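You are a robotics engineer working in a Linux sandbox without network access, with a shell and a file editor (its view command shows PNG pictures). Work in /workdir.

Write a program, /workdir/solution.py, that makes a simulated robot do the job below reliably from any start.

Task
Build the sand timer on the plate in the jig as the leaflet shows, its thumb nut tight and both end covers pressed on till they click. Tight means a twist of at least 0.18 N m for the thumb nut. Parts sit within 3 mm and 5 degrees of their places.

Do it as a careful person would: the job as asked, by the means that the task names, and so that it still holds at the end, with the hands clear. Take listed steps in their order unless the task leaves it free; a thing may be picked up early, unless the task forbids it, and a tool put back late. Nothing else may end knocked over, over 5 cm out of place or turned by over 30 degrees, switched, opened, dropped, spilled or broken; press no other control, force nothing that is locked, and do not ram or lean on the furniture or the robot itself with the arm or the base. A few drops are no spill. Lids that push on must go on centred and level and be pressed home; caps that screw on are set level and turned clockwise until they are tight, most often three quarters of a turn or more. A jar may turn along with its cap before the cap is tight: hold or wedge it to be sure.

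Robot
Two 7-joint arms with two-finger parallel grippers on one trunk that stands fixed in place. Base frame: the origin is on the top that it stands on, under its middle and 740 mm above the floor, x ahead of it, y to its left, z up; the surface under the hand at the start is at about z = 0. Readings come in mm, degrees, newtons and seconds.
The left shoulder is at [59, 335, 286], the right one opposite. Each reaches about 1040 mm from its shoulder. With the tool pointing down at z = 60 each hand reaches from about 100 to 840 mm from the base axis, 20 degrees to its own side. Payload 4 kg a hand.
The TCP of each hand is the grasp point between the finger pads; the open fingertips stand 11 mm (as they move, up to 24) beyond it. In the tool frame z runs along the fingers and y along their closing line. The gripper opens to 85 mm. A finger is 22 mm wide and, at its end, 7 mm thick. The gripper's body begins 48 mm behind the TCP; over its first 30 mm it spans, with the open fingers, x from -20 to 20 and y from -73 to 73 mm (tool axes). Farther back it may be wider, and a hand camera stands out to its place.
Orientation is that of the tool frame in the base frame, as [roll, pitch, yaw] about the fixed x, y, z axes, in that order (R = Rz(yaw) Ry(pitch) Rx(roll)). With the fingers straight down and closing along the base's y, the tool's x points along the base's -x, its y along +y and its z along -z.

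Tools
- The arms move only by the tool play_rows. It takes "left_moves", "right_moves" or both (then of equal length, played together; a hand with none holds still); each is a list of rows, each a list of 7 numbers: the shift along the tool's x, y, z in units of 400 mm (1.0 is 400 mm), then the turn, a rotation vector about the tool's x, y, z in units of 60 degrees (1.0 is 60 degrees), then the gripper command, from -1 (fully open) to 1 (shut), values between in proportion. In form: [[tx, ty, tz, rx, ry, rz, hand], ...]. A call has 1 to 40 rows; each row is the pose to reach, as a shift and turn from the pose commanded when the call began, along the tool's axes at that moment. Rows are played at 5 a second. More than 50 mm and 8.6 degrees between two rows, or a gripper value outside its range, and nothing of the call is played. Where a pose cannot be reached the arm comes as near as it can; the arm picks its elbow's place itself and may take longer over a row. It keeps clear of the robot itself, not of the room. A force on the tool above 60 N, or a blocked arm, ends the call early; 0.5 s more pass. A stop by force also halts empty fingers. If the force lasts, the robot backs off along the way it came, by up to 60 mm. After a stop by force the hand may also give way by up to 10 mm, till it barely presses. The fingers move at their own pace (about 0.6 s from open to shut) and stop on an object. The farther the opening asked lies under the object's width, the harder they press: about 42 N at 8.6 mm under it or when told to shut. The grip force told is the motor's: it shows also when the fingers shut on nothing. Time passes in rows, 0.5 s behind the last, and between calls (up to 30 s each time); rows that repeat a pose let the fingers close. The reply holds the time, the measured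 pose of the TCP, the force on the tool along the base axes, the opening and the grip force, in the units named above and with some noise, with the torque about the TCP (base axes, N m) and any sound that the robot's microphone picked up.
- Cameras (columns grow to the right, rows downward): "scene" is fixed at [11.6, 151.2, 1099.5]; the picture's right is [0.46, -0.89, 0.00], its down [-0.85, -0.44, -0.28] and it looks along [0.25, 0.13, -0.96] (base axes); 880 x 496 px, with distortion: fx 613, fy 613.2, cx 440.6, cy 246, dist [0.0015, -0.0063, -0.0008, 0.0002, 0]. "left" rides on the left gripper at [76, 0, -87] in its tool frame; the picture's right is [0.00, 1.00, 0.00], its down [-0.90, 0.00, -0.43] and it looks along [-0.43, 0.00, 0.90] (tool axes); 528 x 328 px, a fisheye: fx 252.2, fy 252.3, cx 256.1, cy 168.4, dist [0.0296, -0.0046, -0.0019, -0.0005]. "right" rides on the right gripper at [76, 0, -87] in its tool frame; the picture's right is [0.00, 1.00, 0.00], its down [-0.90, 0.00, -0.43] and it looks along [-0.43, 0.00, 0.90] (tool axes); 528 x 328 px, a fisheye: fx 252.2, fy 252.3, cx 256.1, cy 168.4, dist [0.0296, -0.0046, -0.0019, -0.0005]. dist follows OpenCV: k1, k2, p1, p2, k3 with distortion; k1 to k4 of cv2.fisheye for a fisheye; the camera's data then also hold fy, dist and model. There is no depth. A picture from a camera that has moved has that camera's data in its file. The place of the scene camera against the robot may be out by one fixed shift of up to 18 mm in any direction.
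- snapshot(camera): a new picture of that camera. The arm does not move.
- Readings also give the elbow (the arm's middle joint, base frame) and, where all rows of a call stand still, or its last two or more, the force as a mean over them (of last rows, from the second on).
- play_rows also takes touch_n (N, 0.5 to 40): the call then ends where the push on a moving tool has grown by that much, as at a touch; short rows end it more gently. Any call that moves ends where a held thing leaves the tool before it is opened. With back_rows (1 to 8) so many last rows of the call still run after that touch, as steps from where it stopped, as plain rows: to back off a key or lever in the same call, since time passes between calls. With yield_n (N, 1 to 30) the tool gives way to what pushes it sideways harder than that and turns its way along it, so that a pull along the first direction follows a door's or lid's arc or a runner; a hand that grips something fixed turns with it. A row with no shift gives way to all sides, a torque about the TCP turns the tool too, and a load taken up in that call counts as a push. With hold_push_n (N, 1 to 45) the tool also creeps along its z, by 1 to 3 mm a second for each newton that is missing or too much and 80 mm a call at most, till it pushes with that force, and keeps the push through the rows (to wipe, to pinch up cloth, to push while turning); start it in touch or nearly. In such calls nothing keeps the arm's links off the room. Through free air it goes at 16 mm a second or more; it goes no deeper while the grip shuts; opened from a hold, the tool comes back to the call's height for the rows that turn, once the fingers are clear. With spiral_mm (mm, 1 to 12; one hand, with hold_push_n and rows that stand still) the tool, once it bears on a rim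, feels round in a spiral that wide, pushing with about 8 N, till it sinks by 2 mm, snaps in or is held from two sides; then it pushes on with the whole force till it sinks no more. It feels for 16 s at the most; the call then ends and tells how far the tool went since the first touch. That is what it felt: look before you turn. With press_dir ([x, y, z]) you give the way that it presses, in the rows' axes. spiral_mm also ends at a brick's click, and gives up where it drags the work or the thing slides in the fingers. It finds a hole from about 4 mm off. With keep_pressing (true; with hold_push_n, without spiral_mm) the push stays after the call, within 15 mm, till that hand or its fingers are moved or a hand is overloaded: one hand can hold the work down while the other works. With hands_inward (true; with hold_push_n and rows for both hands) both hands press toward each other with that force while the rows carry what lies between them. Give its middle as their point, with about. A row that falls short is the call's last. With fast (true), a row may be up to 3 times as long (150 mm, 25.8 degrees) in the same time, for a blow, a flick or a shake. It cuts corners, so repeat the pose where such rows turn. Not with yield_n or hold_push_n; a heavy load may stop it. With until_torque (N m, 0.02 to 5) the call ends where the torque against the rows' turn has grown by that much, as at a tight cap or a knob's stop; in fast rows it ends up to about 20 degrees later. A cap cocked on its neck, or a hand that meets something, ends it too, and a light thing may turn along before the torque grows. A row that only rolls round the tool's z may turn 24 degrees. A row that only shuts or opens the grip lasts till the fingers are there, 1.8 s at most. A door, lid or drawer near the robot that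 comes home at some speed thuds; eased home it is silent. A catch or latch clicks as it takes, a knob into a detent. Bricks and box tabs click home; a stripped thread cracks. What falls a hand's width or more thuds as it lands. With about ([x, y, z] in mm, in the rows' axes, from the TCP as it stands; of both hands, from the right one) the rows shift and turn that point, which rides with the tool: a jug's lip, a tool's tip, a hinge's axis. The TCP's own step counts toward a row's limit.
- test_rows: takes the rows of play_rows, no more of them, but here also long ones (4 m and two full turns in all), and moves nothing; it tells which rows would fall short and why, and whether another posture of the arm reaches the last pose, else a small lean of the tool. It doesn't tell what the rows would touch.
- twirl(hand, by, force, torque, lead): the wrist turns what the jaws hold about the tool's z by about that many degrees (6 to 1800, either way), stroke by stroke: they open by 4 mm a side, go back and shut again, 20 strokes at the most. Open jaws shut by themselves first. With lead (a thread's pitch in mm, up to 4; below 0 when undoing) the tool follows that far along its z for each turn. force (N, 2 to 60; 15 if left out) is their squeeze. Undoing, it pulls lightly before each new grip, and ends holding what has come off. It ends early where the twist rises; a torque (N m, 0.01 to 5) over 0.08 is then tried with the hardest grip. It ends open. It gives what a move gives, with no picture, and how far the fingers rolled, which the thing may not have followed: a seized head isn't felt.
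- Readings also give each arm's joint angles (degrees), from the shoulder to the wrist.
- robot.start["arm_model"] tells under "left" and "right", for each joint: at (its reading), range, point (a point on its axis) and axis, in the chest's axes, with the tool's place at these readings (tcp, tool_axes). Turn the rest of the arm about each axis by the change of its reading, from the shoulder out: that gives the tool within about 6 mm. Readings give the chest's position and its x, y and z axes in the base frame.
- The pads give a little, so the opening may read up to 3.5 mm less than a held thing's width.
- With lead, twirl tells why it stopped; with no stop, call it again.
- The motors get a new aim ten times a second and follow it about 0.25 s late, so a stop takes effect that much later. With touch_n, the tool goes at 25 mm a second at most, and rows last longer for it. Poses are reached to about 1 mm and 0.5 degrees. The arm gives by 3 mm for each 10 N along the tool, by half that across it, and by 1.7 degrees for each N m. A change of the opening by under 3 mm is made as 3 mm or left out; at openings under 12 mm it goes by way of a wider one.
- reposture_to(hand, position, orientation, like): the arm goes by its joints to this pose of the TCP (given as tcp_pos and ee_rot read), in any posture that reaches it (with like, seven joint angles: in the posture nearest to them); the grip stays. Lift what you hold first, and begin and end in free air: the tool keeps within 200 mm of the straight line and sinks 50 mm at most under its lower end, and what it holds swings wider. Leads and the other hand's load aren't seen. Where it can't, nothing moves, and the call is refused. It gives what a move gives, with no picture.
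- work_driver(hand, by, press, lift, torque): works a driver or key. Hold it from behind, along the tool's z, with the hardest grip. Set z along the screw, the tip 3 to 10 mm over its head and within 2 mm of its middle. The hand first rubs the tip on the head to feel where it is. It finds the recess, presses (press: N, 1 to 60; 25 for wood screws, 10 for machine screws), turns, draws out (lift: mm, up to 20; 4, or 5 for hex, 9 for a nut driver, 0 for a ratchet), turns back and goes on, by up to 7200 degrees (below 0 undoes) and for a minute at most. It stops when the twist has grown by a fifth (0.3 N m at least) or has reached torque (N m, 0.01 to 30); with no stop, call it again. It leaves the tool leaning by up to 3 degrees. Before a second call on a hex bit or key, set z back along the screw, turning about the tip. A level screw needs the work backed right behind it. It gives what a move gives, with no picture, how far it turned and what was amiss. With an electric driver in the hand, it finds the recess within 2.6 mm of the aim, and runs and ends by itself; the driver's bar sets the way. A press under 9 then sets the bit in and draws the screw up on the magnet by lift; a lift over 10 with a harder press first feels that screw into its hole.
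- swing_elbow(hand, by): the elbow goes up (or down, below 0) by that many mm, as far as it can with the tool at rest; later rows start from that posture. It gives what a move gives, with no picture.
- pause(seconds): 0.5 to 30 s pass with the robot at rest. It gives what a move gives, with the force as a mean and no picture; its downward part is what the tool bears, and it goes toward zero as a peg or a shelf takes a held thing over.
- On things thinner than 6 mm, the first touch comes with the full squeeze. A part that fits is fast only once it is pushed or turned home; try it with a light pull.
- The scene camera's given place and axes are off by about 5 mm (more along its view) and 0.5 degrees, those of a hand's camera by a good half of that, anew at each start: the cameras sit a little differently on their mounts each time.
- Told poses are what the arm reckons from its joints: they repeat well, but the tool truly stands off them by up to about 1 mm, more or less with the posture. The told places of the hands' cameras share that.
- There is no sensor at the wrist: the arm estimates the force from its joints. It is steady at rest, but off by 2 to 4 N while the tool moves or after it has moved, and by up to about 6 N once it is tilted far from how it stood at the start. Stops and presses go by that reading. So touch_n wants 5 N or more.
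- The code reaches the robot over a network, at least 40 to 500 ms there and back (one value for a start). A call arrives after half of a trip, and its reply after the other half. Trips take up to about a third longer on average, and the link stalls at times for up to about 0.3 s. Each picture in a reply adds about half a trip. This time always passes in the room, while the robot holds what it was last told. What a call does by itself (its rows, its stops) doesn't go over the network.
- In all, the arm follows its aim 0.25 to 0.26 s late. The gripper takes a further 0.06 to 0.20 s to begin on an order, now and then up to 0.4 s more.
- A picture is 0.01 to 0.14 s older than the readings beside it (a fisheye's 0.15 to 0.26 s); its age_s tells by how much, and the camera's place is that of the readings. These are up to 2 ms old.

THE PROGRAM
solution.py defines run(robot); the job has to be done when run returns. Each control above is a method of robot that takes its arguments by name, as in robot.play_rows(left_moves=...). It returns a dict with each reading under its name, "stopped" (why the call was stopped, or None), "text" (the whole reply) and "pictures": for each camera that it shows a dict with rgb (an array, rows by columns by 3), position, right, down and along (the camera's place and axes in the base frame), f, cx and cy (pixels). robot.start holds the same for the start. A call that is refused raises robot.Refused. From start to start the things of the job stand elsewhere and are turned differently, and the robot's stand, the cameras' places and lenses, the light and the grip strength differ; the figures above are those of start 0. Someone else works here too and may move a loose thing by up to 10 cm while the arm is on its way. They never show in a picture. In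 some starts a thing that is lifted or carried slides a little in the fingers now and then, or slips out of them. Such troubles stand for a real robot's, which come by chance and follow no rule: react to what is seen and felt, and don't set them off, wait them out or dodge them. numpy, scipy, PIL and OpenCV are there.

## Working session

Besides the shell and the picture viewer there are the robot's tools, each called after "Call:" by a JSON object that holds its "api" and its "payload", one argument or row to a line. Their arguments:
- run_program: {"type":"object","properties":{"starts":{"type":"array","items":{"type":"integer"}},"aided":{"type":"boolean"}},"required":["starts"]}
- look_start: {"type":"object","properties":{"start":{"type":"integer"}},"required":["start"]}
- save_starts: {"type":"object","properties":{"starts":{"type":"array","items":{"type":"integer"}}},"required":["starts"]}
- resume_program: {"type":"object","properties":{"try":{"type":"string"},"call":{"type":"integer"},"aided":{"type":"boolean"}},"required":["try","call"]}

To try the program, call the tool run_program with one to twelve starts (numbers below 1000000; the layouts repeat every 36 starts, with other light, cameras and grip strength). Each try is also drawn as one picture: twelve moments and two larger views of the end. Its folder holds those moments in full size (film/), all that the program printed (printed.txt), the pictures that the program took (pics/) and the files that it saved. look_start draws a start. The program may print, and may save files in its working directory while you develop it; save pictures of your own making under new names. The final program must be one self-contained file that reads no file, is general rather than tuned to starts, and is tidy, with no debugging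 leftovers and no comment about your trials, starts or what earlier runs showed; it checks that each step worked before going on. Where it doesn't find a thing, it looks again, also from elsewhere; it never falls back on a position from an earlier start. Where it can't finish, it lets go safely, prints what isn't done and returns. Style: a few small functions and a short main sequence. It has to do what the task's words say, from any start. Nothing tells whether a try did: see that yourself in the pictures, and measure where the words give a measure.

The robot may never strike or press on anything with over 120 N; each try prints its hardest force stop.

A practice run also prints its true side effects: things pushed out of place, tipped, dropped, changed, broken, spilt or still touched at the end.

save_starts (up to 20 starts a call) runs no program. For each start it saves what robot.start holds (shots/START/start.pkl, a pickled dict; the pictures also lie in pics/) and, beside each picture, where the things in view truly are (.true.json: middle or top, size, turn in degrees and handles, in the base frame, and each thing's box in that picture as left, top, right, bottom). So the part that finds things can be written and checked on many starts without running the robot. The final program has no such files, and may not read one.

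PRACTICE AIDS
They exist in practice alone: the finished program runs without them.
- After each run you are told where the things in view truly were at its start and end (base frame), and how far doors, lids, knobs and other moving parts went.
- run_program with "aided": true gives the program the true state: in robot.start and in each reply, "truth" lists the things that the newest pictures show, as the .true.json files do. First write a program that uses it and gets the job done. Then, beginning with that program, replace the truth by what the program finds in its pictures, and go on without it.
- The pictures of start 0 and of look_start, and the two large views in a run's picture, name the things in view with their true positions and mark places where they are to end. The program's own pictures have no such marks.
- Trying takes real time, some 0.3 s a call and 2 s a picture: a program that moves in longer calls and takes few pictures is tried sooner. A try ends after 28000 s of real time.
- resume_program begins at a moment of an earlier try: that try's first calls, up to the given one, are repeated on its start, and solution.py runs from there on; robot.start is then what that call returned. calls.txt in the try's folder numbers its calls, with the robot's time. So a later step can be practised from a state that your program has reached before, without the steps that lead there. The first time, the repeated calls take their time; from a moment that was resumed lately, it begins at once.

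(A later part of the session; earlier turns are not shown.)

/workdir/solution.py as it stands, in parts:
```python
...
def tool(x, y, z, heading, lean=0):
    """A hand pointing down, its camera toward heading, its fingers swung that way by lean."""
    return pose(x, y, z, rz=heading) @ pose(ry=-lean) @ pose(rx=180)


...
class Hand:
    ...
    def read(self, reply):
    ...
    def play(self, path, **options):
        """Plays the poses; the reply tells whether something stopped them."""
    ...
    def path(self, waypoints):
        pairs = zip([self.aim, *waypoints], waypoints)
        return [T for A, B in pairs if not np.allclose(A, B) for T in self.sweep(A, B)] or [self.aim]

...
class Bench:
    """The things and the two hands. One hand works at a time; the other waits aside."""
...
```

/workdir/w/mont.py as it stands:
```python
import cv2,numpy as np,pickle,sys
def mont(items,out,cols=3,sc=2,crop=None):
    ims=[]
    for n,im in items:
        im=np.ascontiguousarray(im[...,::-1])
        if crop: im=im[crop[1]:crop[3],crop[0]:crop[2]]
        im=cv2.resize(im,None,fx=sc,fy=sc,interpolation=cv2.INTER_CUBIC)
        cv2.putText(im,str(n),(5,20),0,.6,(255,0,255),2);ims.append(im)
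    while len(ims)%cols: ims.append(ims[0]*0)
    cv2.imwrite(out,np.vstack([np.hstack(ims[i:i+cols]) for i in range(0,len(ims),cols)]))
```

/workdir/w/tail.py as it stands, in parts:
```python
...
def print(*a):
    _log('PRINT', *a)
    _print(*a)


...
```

View /workdir/runs/033_start112/film.png

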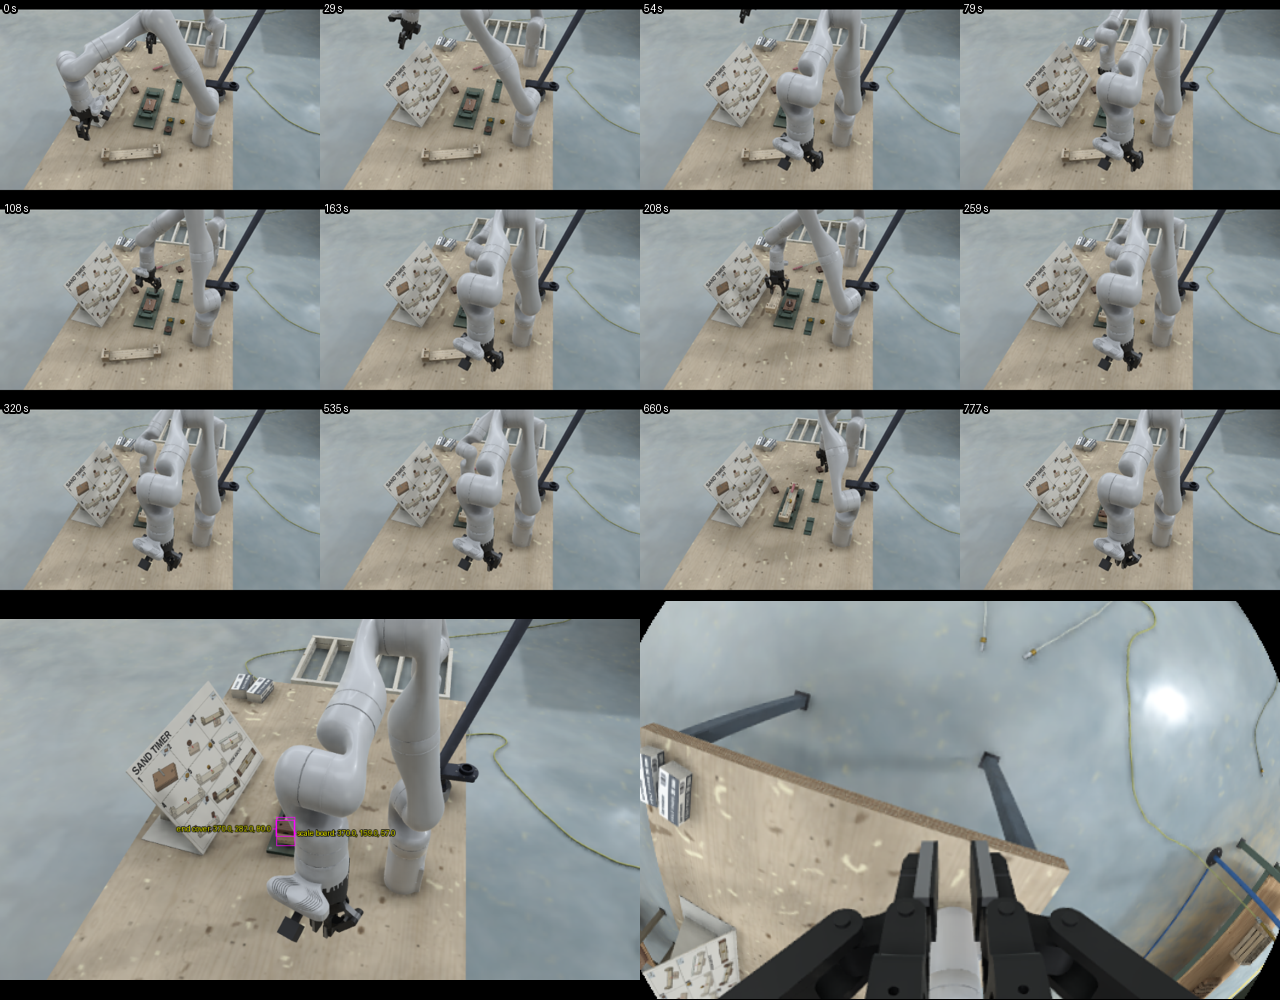

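```bash
cd /workdir && sed -n 900,1353p solution.py
```

```text
def pressing_poses(hand, cover):
    """Poses with the fingertips on the middle of the cover, with their costs."""
    poses = [(abs(lean) / 3, cover.pose @ reaching(0, heading, lean, 17, PRESS_OPENING))
             for heading in range(0, 360, 30) for lean in LEANS[:5]]
    return [(cost + effort(hand, T), hand, T) for cost, T in poses
            if strain(hand, T) < .97 and room(hand, T, PRESS_OPENING, cover) > 3]


def pressing_plans(hands, covers):
    """For either way to share the covers out, the easiest poses that keep the arms apart; the better first."""
    def cost(pair):
        arms_apart = cdist(*[hand.links(T) for _, hand, T in pair]).min()
        hands_apart = cdist(*[apply(T, WRIST[::4]) for _, _, T in pair]).min()
        return pair[0][0] + pair[1][0] + max(0, 180 - arms_apart) / 4 + max(0, 140 - hands_apart) / 10
    plans = [min(itertools.product(*map(pressing_poses, hands, order)), key=cost, default=None)
             for order in (covers, covers[::-1])]
    return [sorted([(hand, T) for _, hand, T in plan], key=lambda item: -item[1][0, 3])
            for plan in sorted(filter(None, plans), key=cost)]




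# ---------------------------------------------------------------- the bench

SURVEY = [(230, 480, 12), (460, 330, 12), (690, 130, 22), (250, 130, 12)]
WHOLE_TABLE = np.array([480., 100.]), 620


class Bench:
    """The things and the two hands. One hand works at a time; the other waits aside."""

    def __init__(self, robot):
        self.robot = robot
        self.things = [Thing(kind) for kind in [*SHAPES, 'cover']]
        self.hands = [Hand(robot, side, self.things) for side in ('left', 'right')]
        self['robot'].pose = np.eye(4)

    def __getitem__(self, kind):
        return next(thing for thing in self.things if thing.kind == kind)

    def loose(self):
        return [thing for thing in self.things if not thing.fixed]

    def use(self, hand, opening=85):
        for other in self.hands:
            if other is not hand:
                other.park()
        hand.jaws = opening
        return hand

    def survey(self, turn=0):
        """Pictures of the whole table; with turn, from other places."""
        views = []
        for hand in self.hands:
            poses = [tool(x - abs(turn), (y + turn) * hand.sign, 380, turn * hand.sign, lean) for x, y, lean in SURVEY]
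            seen = [self.use(hand).look_from(T) for T in poses if hand.fits(T)]
            if hand.table_hue is None:
                hand.table_hue = table_hue(seen)
            views += seen
        return views

    def set_jig(self, T):
        self['jig'].pose = self['plate'].pose = self['racks'].pose = T


def find_jig(bench, views):
    """Finds the jig and the leaflet behind it; tells whether they were seen."""
    seen = {}
    for thing, slack in (bench['jig'], 8), (bench['leaflet'], 20):
        fits = []
        for T, score in itertools.islice(spots(views, LOOKS[thing.kind], *WHOLE_TABLE), 3):
            if seen and (inv(T) @ seen['jig'])[1, 3] > 0:
                T = T @ pose(rz=180)
            T, share, _ = fit(views, thing, T, [slack, slack, .01, .01, .01, 4], spans=(8, 6, 4, 3, 2))
            fits.append((share + score, T))
        score, seen[thing.kind] = max(fits, key=lambda item: item[0], default=(0, None))
        if score < .6:
            return False
    bench.set_jig(seen['jig'])
    bench['leaflet'].pose = seen['leaflet']
    return True


def calibrate(bench, hand, far_views):
    """Finds how the camera sits on the hand by looking at the jig from several sides."""
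    jig = bench['jig']
    bench.use(hand)
    poses = [hand.viewpoint(jig.pose[:3, 3], 150, twist) for twist in (-100, 0, 100)]
    views = [hand.look_from(T) for T in poses if T is not None] + [view for view in far_views if view.hand is hand]
    slack = [8, 8, .01, .01, .01, 3] + [4, 4, 4, .5, .5, .5]
    for spans in (12, 8, 6, 4, 3), (4, 3, 2, 2):
        T, share, correction = fit(views, jig, jig.pose, slack, bench.things, spans)
        hand.mount = hand.mount @ correction
        bench.set_jig(T)
    if share < .45:
        raise Trouble('the jig does not look as expected')


def take_stock(bench):
    for hand in bench.hands:
        hand.lift(380 - hand.pose[2, 3])
    views = []
    for turn in 0, 30, -30:
        views += bench.survey(turn)
        if find_jig(bench, views):
            break
    else:
        raise Trouble('the jig or the leaflet is not to be seen')
    for hand in bench.hands[::-1]:
        calibrate(bench, hand, views)
    locate(bench.loose(), views, bench.things, *WHOLE_TABLE)


def search(bench, part):
    """Looks for the part round where it last was; all over the table if that fails, and every third time."""
    part.searches += 1
    if part.pose is not None and part.searches % 3:
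        middle = part.pose[:3, 3] * [1, 1, 0]
        hand = bench.use(min(bench.hands, key=lambda hand: abs(hand.polar(part.pose)[0] - 450)))
        poses = [hand.viewpoint(middle, 240, twist) for twist in (-90, 0, 90)]
        locate([part], [hand.look_from(T) for T in poses if T is not None], bench.things, middle, 200, (14, 55))
        if part.pose is not None:
            return
    for turn in 0, 30, -30:
        locate(bench.loose(), bench.survey(turn), bench.things, *WHOLE_TABLE)
        if part.pose is not None:
            return
    raise Trouble(f'the {part.kind} is not to be seen')


def measure(views, part, guess, things):
    """The part's pose from close pictures, and the share of its edges that the last of them shows."""
    roll, yaw = .01 if part.kind == 'glass' else 2, .01 if part.round else 3
    T = fit(views, part, guess, [4, 4, 4, roll, 2, yaw], things, (8, 6, 4, 3, 2, 2))[0]
    return T, fit(views[-1:], part, T, [.1] * 6, things, (2,))[1]


def offset(part, A, B):
    """How far the part's outline moves from pose A to pose B."""
    if part.round:
        A = A @ pose(rz=yaw_of(inv(A) @ B))
    return norm(apply(A - B, part.edges[:, :3]), axis=1).max()


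# ---------------------------------------------------------------- handling

# How high over its seat a part first meets the stud, rim or pegs, and under what height it counts as in.
MATING = {'disc': (30, 12), 'board': (24, 3), 'washer': (12, 7), 'nut': (3.5, 1.9), 'glass': (20, 4),
          'cover': (9.5, 4.5)}
# The share of its edges that a close picture shows of a part that is really there.
LEAST_SHARE = {'disc': .65, 'board': .55, 'washer': .55, 'nut': .7, 'glass': .55, 'cover': .55}


def is_there(views, part, share):
    """Whether the last view shows enough of the part's edges and, if it looks on the board's middle, the hole."""
    if part.kind == 'board' and not part.tumble() and views[-1].shows(apply(part.pose, [(0, 0, 12)]))[0]:
        return share > LEAST_SHARE['board'] and hole_darkness(views[-1:], part.pose)[0] > .5
    return share > LEAST_SHARE[part.kind]


def inspect(bench, hand, part, grasp, leeway):
    """Looks closely at the part from over the grasp; tells whether it lies as was thought."""
    thought = part.pose
    views = hand.look_twice(backed(thought @ grasp, HOVER))
    part.pose, share = measure(views, part, thought, bench.things)
    if part.kind == 'cover' and part.searches:
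        upturned, other_share = measure(views, part, part.pose @ part.lying(pose(ry=180)), bench.things)
        if other_share > share + .05:
            part.pose, share = upturned, other_share
    if not is_there(views, part, share + leeway):
        part.pose = thought
        search(bench, part)
        return False
    flat = resting(part, part.pose, bench.things)
    if part.kind != 'glass' and offset(part, flat, part.pose) < 3:
        part.pose = fit(views, part, flat, [2, 2, .1, .05, .05, .01 if part.round else 2], bench.things, (3, 2, 2))[0]
    return offset(part, thought, part.pose) < 6


def close_on(hand, width):
    hand.grip(width - SQUEEZE)
    if abs(hand.opening - width) > 3.5:
        hand.grip(width + SPARE)
        raise Trouble('the fingers did not close on it')


def pick(hand, part, grasp, width):
    """Takes the part up. For a thin one on a flat top, the fingertips first feel for that top."""
    goal = part.pose @ grasp
    hand.settle(backed(goal, 20))
    hand.lower(goal[2, 3], backed)
    if hand.pose[2, 3] > goal[2, 3] + 3:
        raise Trouble('the fingers met something on the way down')
    tips = apply(goal, [(0, j * (width / 2 + 6), fingertip(width)) for j in BOTH])
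    if part.kind in ('disc', 'washer') and ground(hand.things, tips).max() > part.pose[2, 3] - 2:
        hand.push(6)
    close_on(hand, width)
    hand.held, hand.hold = part, inv(grasp)
    hand.hold[[0, 2], 3] = (inv(hand.pose) @ part.pose)[[0, 2], 3]
    hand.lift(25)


def fetch(bench, part, goals, aside=False):
    """Takes the part so that it can be brought to one of the goals; returns the hand and that goal."""
    for leeway in 0, .1, .2, .2, .2, .2:
        if part.pose is None:
            search(bench, part)
        plan = best_plan(bench.hands, part, goals, aside)
        if plan is None:
            return None, None
        hand, grasp, width, goal = plan
        bench.use(hand, width + SPARE)
        part.tried.append(part.pose @ grasp)
        if inspect(bench, hand, part, grasp, leeway) and room(hand, part.pose @ grasp, width, part) > 0:
            pick(hand, part, grasp, width)
            return hand, goal
    raise Trouble('it could not be taken')


def regard_load(bench, hand, view):
    """Takes account of a part that has slid in the fingers."""
    part = hand.held
    slack = [3, 3, 2, .01 if part.kind == 'glass' else 4, 4, .01 if part.round else 1]
    T, share, _ = fit([view], part, part.pose, slack, bench.things, (10, 6, 4, 3, 2, 2))
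    if share > .5 and offset(part, T, part.pose) > 1.5:
        hand.hold = inv(hand.pose) @ T
        hand.hold[1, 3] = 0


def release(hand):
    hand.held = None
    hand.grip(hand.opening + SPARE)
    hand.play(hand.line(backed(hand.aim, HOVER), 15))


def put_down(bench, hand, goal):
    """Lays the held part on the table."""
    regard_load(bench, hand, hand.look_from(raised(goal @ inv(hand.hold), 25)))
    hand.settle(raised(goal @ inv(hand.hold), 15))
    hand.lower(hand.pose[2, 3] - 19)
    release(hand)


def move_aside(bench, part, seats=None):
    """Moves the part to a free place; with seats, an upright part to one from which it can be brought to them."""
    tumbled = part.tumble()
    for places in better_places(bench.hands, part, seats):
        hand, goal = fetch(bench, part, places, aside=True)
        if hand:
            break
    else:
        raise Trouble(f'the {part.kind} is out of reach')
    put_down(bench, hand, goal)
    if tumbled:
        search(bench, part)


def insert(bench, hand, base, seat):
    """Sets the held part on its seat on the base."""
    part = hand.held
    entry, play = MATING[part.kind]
    hover = entry + (12 if part.round else 20)
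    for shift in 0, 0, 2, -2:
        views = hand.look_twice(raised(base.pose @ seat @ inv(hand.hold), hover))
        regard_load(bench, hand, views[-1])
        T, share, _ = fit(views, base, base.pose, [2, 2, .02, .02, .02, 1], bench.things, (6, 4, 3, 2, 2))
        if share < .4:
            raise Trouble(f'the {base.kind} is not where it was')
        base.pose = T
        goal = base.pose @ seat @ pose(shift) @ inv(hand.hold)
        hand.settle(raised(goal, entry + 3))
        hand.lower(goal[2, 3] - (.5 if part.kind == 'cover' else 3))
        if hand.pose[2, 3] > goal[2, 3] + play and part.kind != 'glass':
            hand.push(5 if part.kind == 'cover' else 8, spiral_mm=4)
        if hand.pose[2, 3] < goal[2, 3] + play:
            return release(hand)
        hand.lift(goal[2, 3] + hover - hand.pose[2, 3])
    raise Trouble('it does not go in')


def sits(bench, hand, part, goal, rise):
    """Looks from where the hand stands whether the part is at the goal."""
    part.pose, share = measure(hand.look_twice(raised(hand.aim, rise)), part, goal, bench.things)
    return share > LEAST_SHARE[part.kind] - .1 and offset(part, part.pose, goal) < (6 if part.kind == 'glass' else 4)


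def back_off(bench):
    """After a trouble: lifts the hands clear, and lays down what they still hold."""
    for hand in bench.hands:
        try:
            if hand.pose[2, 3] < 140:
                hand.lift(40)
            if hand.held:
                part, grasp = hand.held, inv(hand.hold)
                places = free_places(bench.things, part, (part.tumble() or [np.eye(4)])[:1],
                                     lambda: strain(hand, part.pose @ grasp) < 1
                                     and room(hand, part.pose @ grasp, hand.opening, part) > -2.5)
                put_down(bench, hand, min(places, key=lambda T: effort(hand, T @ grasp), default=part.pose))
        except Trouble as trouble:
            print(f'While backing off: {trouble}')
            with contextlib.suppress(Trouble):
                if hand.held:
                    hand.lower(0)
                    release(hand)


def withdraw(bench):
    """Takes both hands away; either may have to wait for the other."""
    back_off(bench)
    for hand in bench.hands * 2:
        with contextlib.suppress(Trouble):
            hand.park()


# ---------------------------------------------------------------- the steps

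def attempt(bench, part, action, *details):
    """Does the action with the part, beginning anew when something goes wrong."""
    for _ in range(9):
        try:
            return action(bench, part, *details)
        except Trouble as trouble:
            print(f'{part.kind}: {trouble}; looking again')
            back_off(bench)
            if not part.fixed:
                search(bench, part)
    raise Trouble(f'the {part.kind} could not be handled')


def install(bench, part, base, seat):
    """Brings the part to its seat on the base, first making way for the hand if need be."""
    seats = [base.pose @ seat @ pose(rz=turn) for turn in (ANY_WAY if part.round else (0, 180))]
    for _ in range(5):
        hand, goal = fetch(bench, part, seats)
        if hand:
            break
        obstacle = in_the_way(bench.hands, bench.loose(), part, seats)
        if obstacle:
            attempt(bench, obstacle, move_aside)
        else:
            move_aside(bench, part, seats)
    else:
        raise Trouble('there is no way to take it')
    seat = inv(base.pose) @ goal
    try:
        insert(bench, hand, base, seat)
    except Trouble as trouble:
        if hand.held or norm((part.pose - goal)[:2, 3]) > 15:
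            raise
        print(f'{part.kind}: {trouble}; looking whether it fell into place')
        release(hand)
    goal = base.pose @ seat
    if not any(sits(bench, hand, part, goal, rise) for rise in (0, 30)):
        raise Trouble('it does not sit right')
    part.pose, part.fixed = goal, True


def clear_jig(bench):
    """Moves aside what would be caught under the board."""
    board = bench['board']
    for part in bench.loose():
        if part is not board and part.pose is not None:
            points = apply(inv(bench['jig'].pose) @ part.pose, part.edges[:, :3]) * [1, 1, 0]
            if depth_in(board.solids, points).min() < 10:
                attempt(bench, part, move_aside)


def run_down(bench, hand, T):
    """Takes the nut anew from T and twirls it; tells whether it took the torque."""
    hand.travel(T)
    hand.settle(T)
    close_on(hand, NUT_WIDTH)
    hand.push(6)
    reply = hand.read(bench.robot.twirl(hand=hand.side, by=720, force=20, torque=TIGHT, lead=1))
    hand.aim = hand.pose
    hand.grip(NUT_WIDTH + 13)
    return 'torque asked for' in str(reply['stopped'])


def tighten(bench, nut, board):
    """Sets the nut on the stud, runs it down until it takes the torque, and looks whether it has come home."""
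    if not nut.fixed:
        install(bench, nut, board, pose(z=20.7))
    home = board.pose @ pose(z=15)
    height = home[2, 3] + 4 + fingertip(NUT_WIDTH)
    hand, T = min([(hand, tool(*home[:2, 3], height, hand.polar(home)[1] + 90)) for hand in bench.hands],
                  key=lambda item: strain(*item))
    views = bench.use(hand, NUT_WIDTH + 13).look_twice(raised(T, HOVER))
    seen, share = measure(views, nut, nut.pose, bench.things)
    if share < LEAST_SHARE['nut'] - .15:
        nut.fixed = False
        raise Trouble('it is not on the stud')
    T[:2, 3] = seen[:2, 3]
    hand.settle(raised(T, 20))
    tight = any(run_down(bench, hand, T) for _ in range(8))
    hand.lift(HOVER)
    if not (tight and sits(bench, hand, nut, home, 0) and nut.pose[2, 3] < home[2, 3] + 2):
        raise Trouble('the nut did not get tight')
    nut.pose = home


def press_pair(bench, plan):
    """Puts a hand on each cover, so that the timer cannot tip, and presses each; counts the clicks."""
    for hand, T in plan:
        hand.jaws = PRESS_OPENING
        hand.travel(raised(T, 25))
        hand.settle(raised(T, 2))
    rows = {key: moves for hand in bench.hands for key, moves in hand.rows([hand.aim] * 8).items()}
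    reply = bench.robot.play_rows(**rows, hold_push_n=5)
    clicks = 0
    for hand in bench.hands:
        hand.read(reply)
        hand.aim = hand.pose
        clicks += any(re.search('heard.*(snap|click)', hand.push(force)['text']) for force in (24, 32, 42))
        hand.push(5)
    return clicks


def press_covers(bench, covers):
    clicks = 0
    for plan in pressing_plans(bench.hands, covers) * 2:
        withdraw(bench)
        try:
            clicks += press_pair(bench, plan)
        except Trouble as trouble:
            print(f'covers: {trouble}; trying another way')
        if clicks >= len(covers):
            return
    raise Trouble('a cover did not click')


def run(robot):
    bench = Bench(robot)
    plate, board = bench['plate'], bench['board']
    covers = [thing for thing in bench.things if thing.kind == 'cover']
    steps = [
        ('find the parts', take_stock),
        ('clear the jig', clear_jig),
        ('spacer disc', attempt, bench['disc'], install, plate, pose(z=26)),
        ('scale board', attempt, board, install, plate, pose(z=32)),
        ('washer', attempt, bench['washer'], install, board, pose(z=12)),
        ('thumb nut', attempt, bench['nut'], tighten, board),
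        ('sand glass', attempt, bench['glass'], install, board, pose(z=39)),
        ('first cover', attempt, covers[0], install, board, pose(123, 0, 40.2)),
        ('second cover', attempt, covers[1], install, board, pose(-123, 0, 40.2)),
        ('covers pressed home', press_covers, covers)]
    try:
        while steps:
            steps[0][1](bench, *steps[0][2:])
            steps.pop(0)
    except (Trouble, robot.Refused) as trouble:
        print(f'Stopped: {trouble}. Not done:', ', '.join(step[0] for step in steps))
    withdraw(bench)
```

Call:
{"api": "resume_program", "payload": {
  "try": "033_start112",
  "call": 400,
  "aided": true
}}

```text
start 112: the program crashed; ended at 777 s after 0 calls; force stops 0; side effects: none; picture: runs/034_start112/film.png
truly, at the start (base frame, mm): spacer disc middle [235.0, 308.0, 16.0], turned -90.0 degrees; brass washer middle [235.0, 242.0, 15.0], turned -90.0 degrees; scale board middle [381.0, 488.0, 25.0], turned 17.0 degrees; sand glass middle [335.0, -258.0, 9.0], turned 40.0 degrees; thumb nut middle [169.0, 234.0, 6.0], turned 7.0 degrees; end cover middle [494.0, 43.0, 9.0], turned 39.0 degrees; end cover middle [254.0, -213.0, 9.0], turned 32.0 degrees; wall plate middle [370.0, 160.0, 34.0], turned -90.0 degrees; leaflet middle [662.0, 140.0, 133.0], turned -96.0 degrees
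truly, at the end (base frame, mm): spacer disc middle [370.0, 159.0, 29.0], turned -61.0 degrees; brass washer middle [370.0, 159.0, 45.0], turned -45.0 degrees; scale board middle [370.0, 159.0, 57.0], turned -90.0 degrees; thumb nut middle [370.0, 160.0, 52.0], turned -25.0 degrees; end cover middle [370.0, 282.0, 80.0], turned 90.0 degrees
Traceback (most recent call last):
  File "solution.py", line 1333, in run
    bench = Bench(robot)
  File "solution.py", line 935, in __init__
    self.hands = [Hand(robot, side, self.things) for side in ('left', 'right')]
                  ~~~~^^^^^^^^^^^^^^^^^^^^^^^^^^
  File "solution.py", line 547, in __init__
    picture, camera = robot.start['pictures'][side], np.eye(4)
                      ~~~~~~~~~~~~~~~~~~~~~~~^^^^^^
KeyError: 'left'
```

```bash
cd /workdir && cat > w/tail_view.py <<'EOF'


def run(robot):
    robot.start['pictures'] = {side: robot.snapshot(camera=side)['pictures'][side] for side in ('left', 'right')}
    bench = Bench(robot)
    hand = bench.hands[0]
    hand.jaws = 85
    hand.play(hand.path([tool(330, 160, 330, 0)]))
    robot.pause(seconds=1)
    reply = robot.snapshot(camera='left')
    for thing in reply.get('truth', []):
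        print(thing)
EOF
cat w/final_033.py w/tail_view.py > solution.py && python3 -c "import ast;ast.parse(open('solution.py').read())" && echo ok
```

```text
ok
```

Call:
{"api": "resume_program", "payload": {
  "try": "033_start112",
  "call": 400,
  "aided": true
}}

```text
start 112: the program ran to its end; ended at 784 s after 5 calls; force stops 0; side effects: none; picture: runs/035_start112/film.png
truly, at the start (base frame, mm): spacer disc middle [235.0, 308.0, 16.0], turned -90.0 degrees; brass washer middle [235.0, 242.0, 15.0], turned -90.0 degrees; scale board middle [381.0, 488.0, 25.0], turned 17.0 degrees; sand glass middle [335.0, -258.0, 9.0], turned 40.0 degrees; thumb nut middle [169.0, 234.0, 6.0], turned 7.0 degrees; end cover middle [494.0, 43.0, 9.0], turned 39.0 degrees; end cover middle [254.0, -213.0, 9.0], turned 32.0 degrees; wall plate middle [370.0, 160.0, 34.0], turned -90.0 degrees; leaflet middle [662.0, 140.0, 133.0], turned -96.0 degrees
truly, at the end (base frame, mm): scale board middle [370.0, 159.0, 57.0], turned -90.0 degrees; sand glass middle [370.0, 159.0, 71.0], turned -90.0 degrees; thumb nut middle [370.0, 160.0, 52.0], turned -25.0 degrees; end cover middle [370.0, 282.0, 80.0], turned 90.0 degrees; end cover middle [371.0, 36.0, 80.0], turned 90.0 degrees; wall plate middle [370.0, 160.0, 34.0], turned -90.0 degrees; leaflet middle [662.0, 140.0, 133.0], turned -96.0 degrees
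{'name': 'scale board', 'centre': [370.0, 159.0, 57.0], 'size': [280.0, 52.0, 50.0], 'yaw': -90.0, 'tilt': 0, 'foot_top_z': [32.0, 82.0]}
{'name': 'sand glass', 'centre': [370.0, 159.0, 71.0], 'size': [256.0, 18.0, 18.0], 'yaw': -90.0, 'tilt': 0, 'foot_top_z': [62.0, 80.0]}
{'name': 'thumb nut', 'centre': [370.0, 160.0, 52.0], 'size': [26.0, 26.0, 11.0], 'yaw': -25.0, 'tilt': 0, 'foot_top_z': [47.0, 58.0]}
{'name': 'end cover', 'centre': [370.0, 282.0, 80.0], 'size': [34.0, 52.0, 17.0], 'yaw': 90.0, 'tilt': 0, 'foot_top_z': [71.0, 88.0]}
{'name': 'end cover', 'centre': [371.0, 36.0, 80.0], 'size': [34.0, 52.0, 17.0], 'yaw': 90.0, 'tilt': 0, 'foot_top_z': [71.0, 88.0]}
{'name': 'wall plate', 'centre': [370.0, 160.0, 34.0], 'size': [90.0, 60.0, 44.0], 'yaw': -90.0, 'tilt': 0, 'foot_top_z': [12.0, 56.0]}
{'name': 'leaflet', 'centre': [662.0, 140.0, 133.0], 'size': [420.0, 193.0, 265.0], 'yaw': -96.0, 'tilt': 0, 'foot_top_z': [0.0, 265.0]}
```

```bash
cd /workdir && cp w/final_033.py solution.py && md5sum solution.py && ls runs | tail -3 && ls runs/035_start112/pics
```

```text
3d1c545f1c7c2a0cb200b05e66da91f0  solution.py
033_start96
034_start112
035_start112
446_left.json
446_left.png
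447_right.json
447_right.png
450_left.json
450_left.png
```

Call:
{"api": "run_program", "payload": {
  "starts": [116,118,119,120,121,123,124,125,126,127,128,129]
}}

```text
start 116: the program ran to its end; ended at 715 s after 380 calls; force stops 0; side effects: none; picture: runs/036_start116/film.png
truly, at the start (base frame, mm): spacer disc middle [235.0, 359.0, 16.0], turned -93.0 degrees; brass washer middle [225.0, 290.0, 15.0], turned -91.0 degrees; scale board middle [351.0, 553.0, 25.0], turned 25.0 degrees; sand glass middle [292.0, 8.0, 13.0], turned 178.0 degrees; thumb nut middle [196.0, 179.0, 6.0], turned 138.0 degrees; end cover middle [123.0, 217.0, 9.0], turned -31.0 degrees; end cover middle [458.0, -154.0, 9.0], turned 85.0 degrees; leaflet middle [569.0, 173.0, 133.0], turned -82.0 degrees; wall plate middle [370.0, 210.0, 34.0], turned -90.0 degrees
truly, at the end (base frame, mm): scale board middle [370.0, 210.0, 57.0], turned -90.0 degrees; sand glass middle [370.0, 210.0, 71.0], turned -90.0 degrees; thumb nut middle [370.0, 210.0, 52.0], turned 107.0 degrees; end cover middle [370.0, 87.0, 80.0], turned 90.0 degrees; end cover middle [370.0, 333.0, 80.0], turned -90.0 degrees

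start 118: the program ran to its end; ended at 803 s after 398 calls; force stops 0; side effects: none; picture: runs/036_start118/film.png
truly, at the start (base frame, mm): spacer disc middle [235.0, 308.0, 16.0], turned -90.0 degrees; brass washer middle [235.0, 242.0, 15.0], turned -90.0 degrees; scale board middle [326.0, 464.0, 25.0], turned 39.0 degrees; sand glass middle [432.0, -67.0, 16.0], turned -71.0 degrees; thumb nut middle [158.0, -16.0, 6.0], turned 141.0 degrees; end cover middle [337.0, -30.0, 9.0], turned -79.0 degrees; end cover middle [288.0, -215.0, 9.0], turned -43.0 degrees; wall plate middle [370.0, 160.0, 34.0], turned -90.0 degrees; leaflet middle [656.0, 160.0, 133.0], turned -86.0 degrees
truly, at the end (base frame, mm): scale board middle [370.0, 160.0, 57.0], turned -90.0 degrees; sand glass middle [370.0, 159.0, 71.0], turned -90.0 degrees; thumb nut middle [370.0, 160.0, 52.0], turned 146.0 degrees; end cover middle [370.0, 283.0, 80.0], turned -91.0 degrees; end cover middle [370.0, 37.0, 80.0], turned -90.0 degrees

start 119: the program ran to its end; ended at 833 s after 420 calls; force stops 0; side effects: none; picture: runs/036_start119/film.png
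truly, at the start (base frame, mm): spacer disc middle [234.0, 313.0, 16.0], turned -90.0 degrees; brass washer middle [235.0, 242.0, 15.0], turned -90.0 degrees; scale board middle [416.0, 424.0, 25.0], turned 178.0 degrees; sand glass middle [196.0, 189.0, 15.0], turned -176.0 degrees; thumb nut middle [280.0, 282.0, 6.0], turned 163.0 degrees; end cover middle [387.0, -102.0, 9.0], turned -131.0 degrees; end cover middle [320.0, -232.0, 9.0], turned -54.0 degrees; wall plate middle [370.0, 160.0, 34.0], turned -90.0 degrees; leaflet middle [604.0, 26.0, 133.0], turned -93.0 degrees
truly, at the end (base frame, mm): scale board middle [370.0, 159.0, 57.0], turned 90.0 degrees; sand glass middle [370.0, 160.0, 71.0], turned 90.0 degrees; thumb nut middle [370.0, 160.0, 52.0], turned -175.0 degrees; end cover middle [371.0, 36.0, 80.0], turned -90.0 degrees; end cover middle [370.0, 282.0, 80.0], turned -90.0 degrees
disc: it slipped out of the fingers; looking again
disc: the fingers did not close on it; looking again

start 120: the program ran to its end; ended at 743 s after 369 calls; force stops 0; side effects: none; picture: runs/036_start120/film.png
truly, at the start (base frame, mm): spacer disc middle [235.0, 208.0, 16.0], turned -90.0 degrees; brass washer middle [228.0, 143.0, 15.0], turned -95.0 degrees; scale board middle [347.0, 369.0, 25.0], turned 9.0 degrees; sand glass middle [325.0, -255.0, 9.0], turned 94.0 degrees; thumb nut middle [290.0, 87.0, 6.0], turned 156.0 degrees; end cover middle [167.0, 70.0, 9.0], turned 163.0 degrees; end cover middle [519.0, -251.0, 9.0], turned 38.0 degrees; leaflet middle [677.0, 105.0, 133.0], turned -89.0 degrees; wall plate middle [370.0, 60.0, 34.0], turned -90.0 degrees
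truly, at the end (base frame, mm): scale board middle [370.0, 60.0, 57.0], turned -90.0 degrees; sand glass middle [370.0, 59.0, 71.0], turned 90.0 degrees; thumb nut middle [370.0, 60.0, 52.0], turned -176.0 degrees; end cover middle [370.0, 183.0, 80.0], turned -90.0 degrees; end cover middle [370.0, -63.0, 80.0], turned 90.0 degrees

start 121: the program ran to its end; ended at 944 s after 447 calls; force stops 0; side effects: none; picture: runs/036_start121/film.png
truly, at the start (base frame, mm): spacer disc middle [185.0, 208.0, 16.0], turned -90.0 degrees; brass washer middle [185.0, 142.0, 15.0], turned -90.0 degrees; scale board middle [261.0, 389.0, 25.0], turned 39.0 degrees; sand glass middle [213.0, 31.0, 18.0], turned 110.0 degrees; thumb nut middle [152.0, 38.0, 6.0], turned 46.0 degrees; end cover middle [454.0, -221.0, 9.0], turned -5.0 degrees; end cover middle [300.0, -183.0, 9.0], turned 33.0 degrees; wall plate middle [320.0, 60.0, 34.0], turned -90.0 degrees; leaflet middle [624.0, -5.0, 133.0], turned -87.0 degrees
truly, at the end (base frame, mm): scale board middle [320.0, 59.0, 57.0], turned -90.0 degrees; sand glass middle [320.0, 59.0, 71.0], turned 90.0 degrees; thumb nut middle [320.0, 60.0, 52.0], turned 13.0 degrees; end cover middle [320.0, 182.0, 80.0], turned 90.0 degrees; end cover middle [320.0, -64.0, 80.0], turned 90.0 degrees
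board: it slipped out of the fingers; looking again
cover: it slipped out of the fingers; looking again

start 123: the program ran to its end; ended at 760 s after 421 calls; force stops 0; side effects: none; picture: runs/036_start123/film.png
truly, at the start (base frame, mm): spacer disc middle [235.0, 258.0, 16.0], turned -90.0 degrees; brass washer middle [232.0, 189.0, 15.0], turned -87.0 degrees; scale board middle [315.0, 465.0, 25.0], turned 50.0 degrees; sand glass middle [336.0, -10.0, 21.0], turned -1.0 degrees; thumb nut middle [293.0, -239.0, 6.0], turned -36.0 degrees; end cover middle [113.0, -9.0, 9.0], turned -58.0 degrees; end cover middle [383.0, -115.0, 9.0], turned 15.0 degrees; wall plate middle [370.0, 110.0, 34.0], turned -90.0 degrees; leaflet middle [631.0, 97.0, 133.0], turned -91.0 degrees
truly, at the end (base frame, mm): scale board middle [370.0, 110.0, 57.0], turned -90.0 degrees; sand glass middle [370.0, 110.0, 71.0], turned 90.0 degrees; thumb nut middle [370.0, 110.0, 52.0], turned -9.0 degrees; end cover middle [370.0, 233.0, 80.0], turned -90.0 degrees; end cover middle [371.0, -13.0, 80.0], turned -90.0 degrees

start 124: the program ran to its end; ended at 743 s after 371 calls; force stops 0; side effects: none; picture: runs/036_start124/film.png
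truly, at the start (base frame, mm): spacer disc middle [135.0, 258.0, 16.0], turned -90.0 degrees; brass washer middle [135.0, 192.0, 15.0], turned -90.0 degrees; scale board middle [273.0, 446.0, 25.0], turned 74.0 degrees; sand glass middle [390.0, -173.0, 9.0], turned -170.0 degrees; thumb nut middle [41.0, 229.0, 6.0], turned 44.0 degrees; end cover middle [162.0, 103.0, 9.0], turned 132.0 degrees; end cover middle [360.0, -149.0, 9.0], turned -91.0 degrees; leaflet middle [535.0, 162.0, 133.0], turned -92.0 degrees; wall plate middle [270.0, 110.0, 34.0], turned -90.0 degrees
truly, at the end (base frame, mm): brass washer middle [270.0, 109.0, 45.0], turned -45.0 degrees; scale board middle [270.0, 109.0, 57.0], turned -90.0 degrees; sand glass middle [270.0, 108.0, 71.0], turned -90.0 degrees; thumb nut middle [270.0, 110.0, 52.0], turned -171.0 degrees; end cover middle [270.0, -14.0, 80.0], turned 90.0 degrees; end cover middle [270.0, 232.0, 80.0], turned -90.0 degrees

start 125: the program ran to its end; ended at 675 s after 368 calls; force stops 0; side effects: none; picture: runs/036_start125/film.png
truly, at the start (base frame, mm): spacer disc middle [185.0, 358.0, 16.0], turned -90.0 degrees; brass washer middle [185.0, 292.0, 15.0], turned -90.0 degrees; scale board middle [195.0, 474.0, 25.0], turned -165.0 degrees; sand glass middle [385.0, -73.0, 9.0], turned 50.0 degrees; thumb nut middle [120.0, 45.0, 6.0], turned 67.0 degrees; end cover middle [172.0, 209.0, 9.0], turned 153.0 degrees; end cover middle [301.0, -29.0, 9.0], turned -63.0 degrees; wall plate middle [320.0, 210.0, 34.0], turned -90.0 degrees; leaflet middle [554.0, 316.0, 133.0], turned -90.0 degrees
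truly, at the end (base frame, mm): scale board middle [320.0, 210.0, 57.0], turned 90.0 degrees; sand glass middle [320.0, 210.0, 71.0], turned 90.0 degrees; thumb nut middle [320.0, 210.0, 52.0], turned 79.0 degrees; end cover middle [320.0, 333.0, 80.0], turned 90.0 degrees; end cover middle [320.0, 87.0, 80.0], turned -90.0 degrees

start 126: the program ran to its end; ended at 898 s after 419 calls; force stops 0; side effects: none; picture: runs/036_start126/film.png
truly, at the start (base frame, mm): spacer disc middle [608.0, 65.0, 16.0], turned 180.0 degrees; brass washer middle [542.0, 65.0, 15.0], turned 180.0 degrees; scale board middle [744.0, 79.0, 25.0], turned 117.0 degrees; sand glass middle [290.0, -57.0, 19.0], turned 109.0 degrees; thumb nut middle [479.0, 113.0, 6.0], turned -40.0 degrees; end cover middle [353.0, 219.0, 9.0], turned -56.0 degrees; end cover middle [145.0, -35.0, 9.0], turned -4.0 degrees; leaflet middle [560.0, -297.0, 133.0], turned -180.0 degrees; wall plate middle [460.0, -70.0, 34.0], turned 180.0 degrees
truly, at the end (base frame, mm): scale board middle [460.0, -70.0, 57.0], turned -180.0 degrees; sand glass middle [459.0, -70.0, 71.0], turned 0.0 degrees; thumb nut middle [460.0, -70.0, 52.0], turned -75.0 degrees; end cover middle [583.0, -70.0, 80.0], turned -180.0 degrees; end cover middle [337.0, -71.0, 80.0], turned 0.0 degrees
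board: it slipped out of the fingers; looking again

start 127: the program ran to its end; ended at 717 s after 374 calls; force stops 0; side effects: none; picture: runs/036_start127/film.png
truly, at the start (base frame, mm): spacer disc middle [185.0, 208.0, 16.0], turned -90.0 degrees; brass washer middle [190.0, 138.0, 15.0], turned -90.0 degrees; scale board middle [417.0, 319.0, 25.0], turned -12.0 degrees; sand glass middle [185.0, -235.0, 9.0], turned -2.0 degrees; thumb nut middle [227.0, 13.0, 6.0], turned 93.0 degrees; end cover middle [373.0, -203.0, 9.0], turned 154.0 degrees; end cover middle [176.0, -270.0, 9.0], turned 16.0 degrees; leaflet middle [552.0, -73.0, 133.0], turned -93.0 degrees; wall plate middle [320.0, 60.0, 34.0], turned -90.0 degrees
truly, at the end (base frame, mm): scale board middle [320.0, 59.0, 57.0], turned -90.0 degrees; sand glass middle [320.0, 60.0, 71.0], turned -90.0 degrees; thumb nut middle [320.0, 60.0, 52.0], turned 86.0 degrees; end cover middle [320.0, 182.0, 80.0], turned 90.0 degrees; end cover middle [320.0, -64.0, 80.0], turned -90.0 degrees

start 128: the program ran to its end; ended at 699 s after 367 calls; force stops 0; side effects: none; picture: runs/036_start128/film.png
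truly, at the start (base frame, mm): spacer disc middle [135.0, 158.0, 16.0], turned -90.0 degrees; brass washer middle [132.0, 93.0, 15.0], turned -87.0 degrees; scale board middle [291.0, 242.0, 25.0], turned -3.0 degrees; sand glass middle [303.0, -343.0, 9.0], turned 85.0 degrees; thumb nut middle [300.0, 332.0, 6.0], turned -87.0 degrees; end cover middle [185.0, -135.0, 9.0], turned 158.0 degrees; end cover middle [205.0, -227.0, 9.0], turned 97.0 degrees; leaflet middle [477.0, -109.0, 133.0], turned -86.0 degrees; wall plate middle [270.0, 10.0, 34.0], turned -90.0 degrees
truly, at the end (base frame, mm): scale board middle [270.0, 10.0, 57.0], turned 90.0 degrees; sand glass middle [270.0, 9.0, 71.0], turned 90.0 degrees; thumb nut middle [270.0, 10.0, 52.0], turned -121.0 degrees; end cover middle [270.0, 133.0, 80.0], turned 90.0 degrees; end cover middle [271.0, -113.0, 80.0], turned 90.0 degrees

start 129: the program ran to its end; ended at 1057 s after 475 calls; force stops 0; side effects: none; picture: runs/036_start129/film.png
truly, at the start (base frame, mm): spacer disc middle [392.0, -65.0, 16.0], turned 0.0 degrees; brass washer middle [458.0, -65.0, 15.0], turned 0.0 degrees; scale board middle [239.0, 59.0, 25.0], turned -60.0 degrees; sand glass middle [459.0, -113.0, 21.0], turned 92.0 degrees; thumb nut middle [570.0, -16.0, 6.0], turned -109.0 degrees; end cover middle [744.0, 196.0, 9.0], turned -89.0 degrees; end cover middle [902.0, -23.0, 9.0], turned 172.0 degrees; leaflet middle [437.0, 341.0, 133.0], turned -9.0 degrees; wall plate middle [540.0, 70.0, 34.0], turned 0.0 degrees
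truly, at the end (base frame, mm): scale board middle [540.0, 70.0, 57.0], turned 180.0 degrees; sand glass middle [540.0, 70.0, 71.0], turned 0.0 degrees; thumb nut middle [540.0, 70.0, 52.0], turned -92.0 degrees; end cover middle [417.0, 70.0, 80.0], turned -180.0 degrees; end cover middle [663.0, 69.0, 80.0], turned 180.0 degrees
washer: the washer is out of reach; looking again
```

View /workdir/runs/036_start129/film.png

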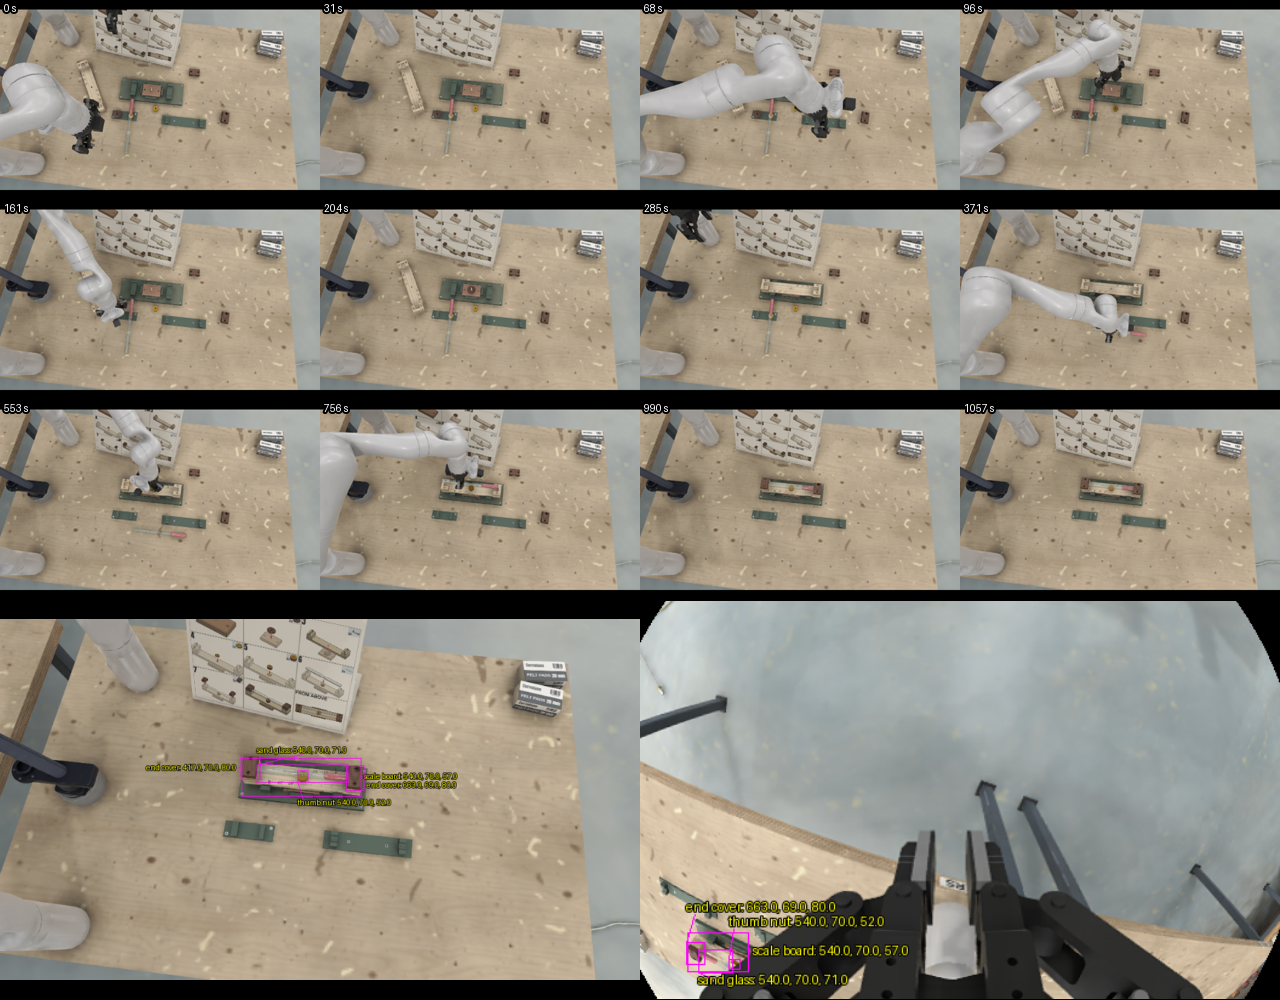

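View /workdir/runs/036_start119/film.png

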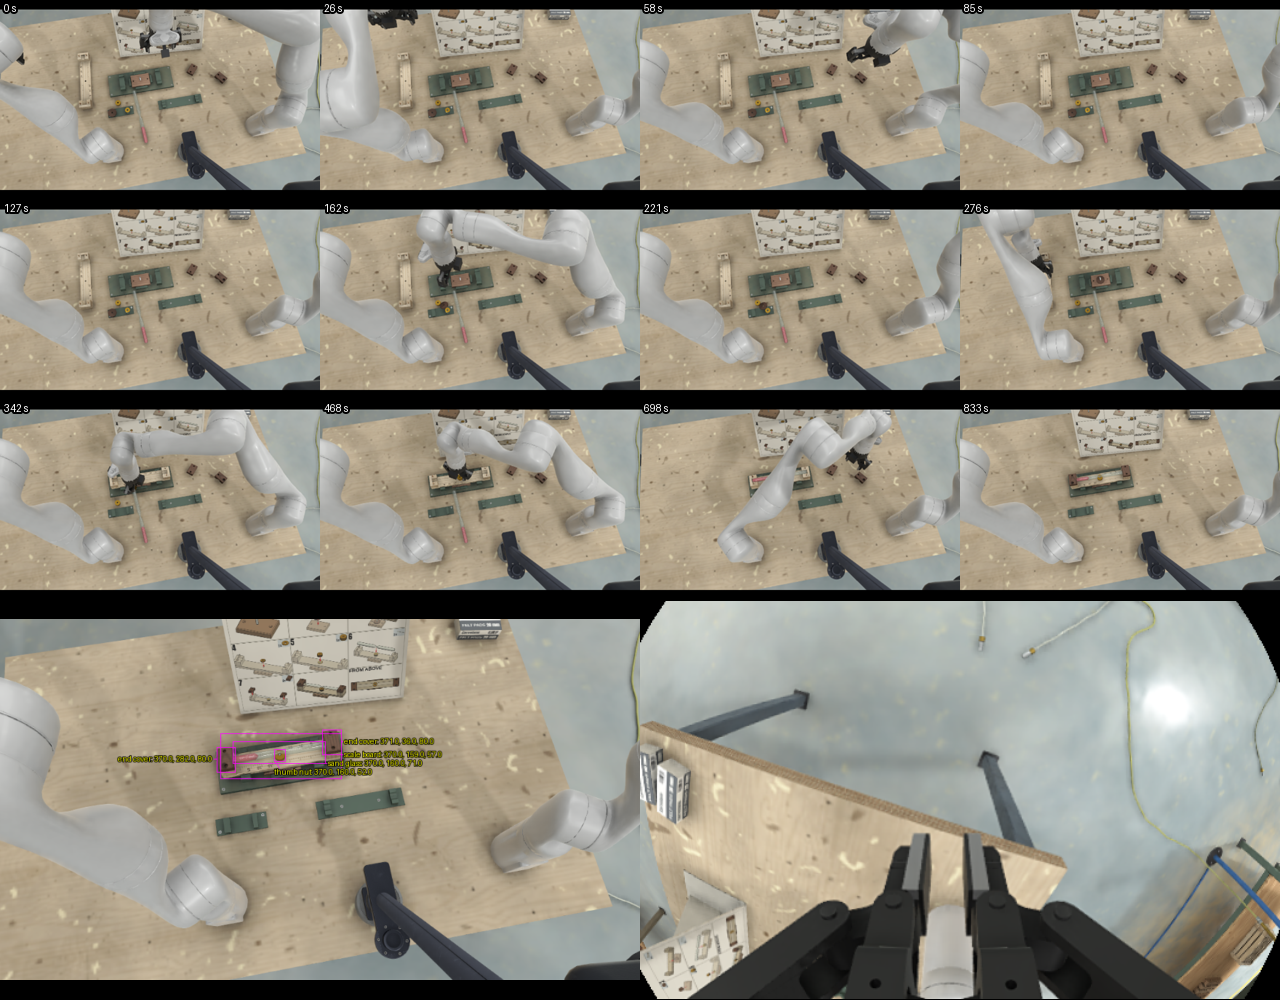

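```bash
cd /workdir && cat w/pics.py | head -40; ls runs/036_start129/pics/*.png | xargs -n1 basename | tr '\n' ' '; echo; grep -n twirl runs/036_start129/calls.txt; md5sum solution.py runs/036_start129/solution.py
```

```text
import sys,glob,cv2;sys.path.insert(0,'w')
from mont import mont
items=[]
for a in sys.argv[1:]:
    run,idx=a.split(':');F=sorted(glob.glob(f'runs/{run}/pics/*.png'))
    items+=[(f"{run[9:]} {F[int(i)].split('/')[-1][:-4]}",cv2.imread(F[int(i)])[...,::-1].copy()) for i in idx.split(',')]
mont(items,'w/a.png',cols=4,sc=.72)
000_left.png 000_right.png 000_scene.png 011_left.png 018_left.png 022_left.png 026_left.png 031_right.png 035_right.png 041_right.png 045_right.png 049_right.png 054_right.png 059_right.png 067_left.png 071_left.png 076_left.png 080_left.png 083_left.png 095_left.png 098_left.png 110_left.png 113_left.png 120_right.png 124_right.png 135_right.png 138_right.png 149_right.png 153_right.png 159_left.png 162_left.png 165_left.png 169_left.png 173_right.png 177_right.png 180_right.png 183_right.png 187_right.png 190_right.png 194_right.png 198_right.png 201_right.png 212_right.png 226_left.png 229_left.png 240_left.png 243_left.png 254_left.png 257_left.png 260_left.png 263_left.png 271_left.png 274_left.png 284_left.png 287_left.png 291_left.png 294_left.png 339_left.png 343_left.png 349_right.png 352_right.png 362_right.png 366_right.png 376_right.png 379_right.png 383_right.png 386_right.png 397_right.png 401_right.png 412_right.png 415_right.png 422_left.png 425_left.png 428_left.png 431_left.png 434_left.png 438_left.png 441_left.png 452_left.png 466_right.png 469_right.png 479_right.png 482_right.png 492_right.png 495_right.png 
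265:265 553.3 s twirl
275:275 618.7 s twirl
282:282 680.8 s twirl
292:292 709.2 s twirl
3d1c545f1c7c2a0cb200b05e66da91f0  solution.py
3d1c545f1c7c2a0cb200b05e66da91f0  runs/036_start129/solution.py
```

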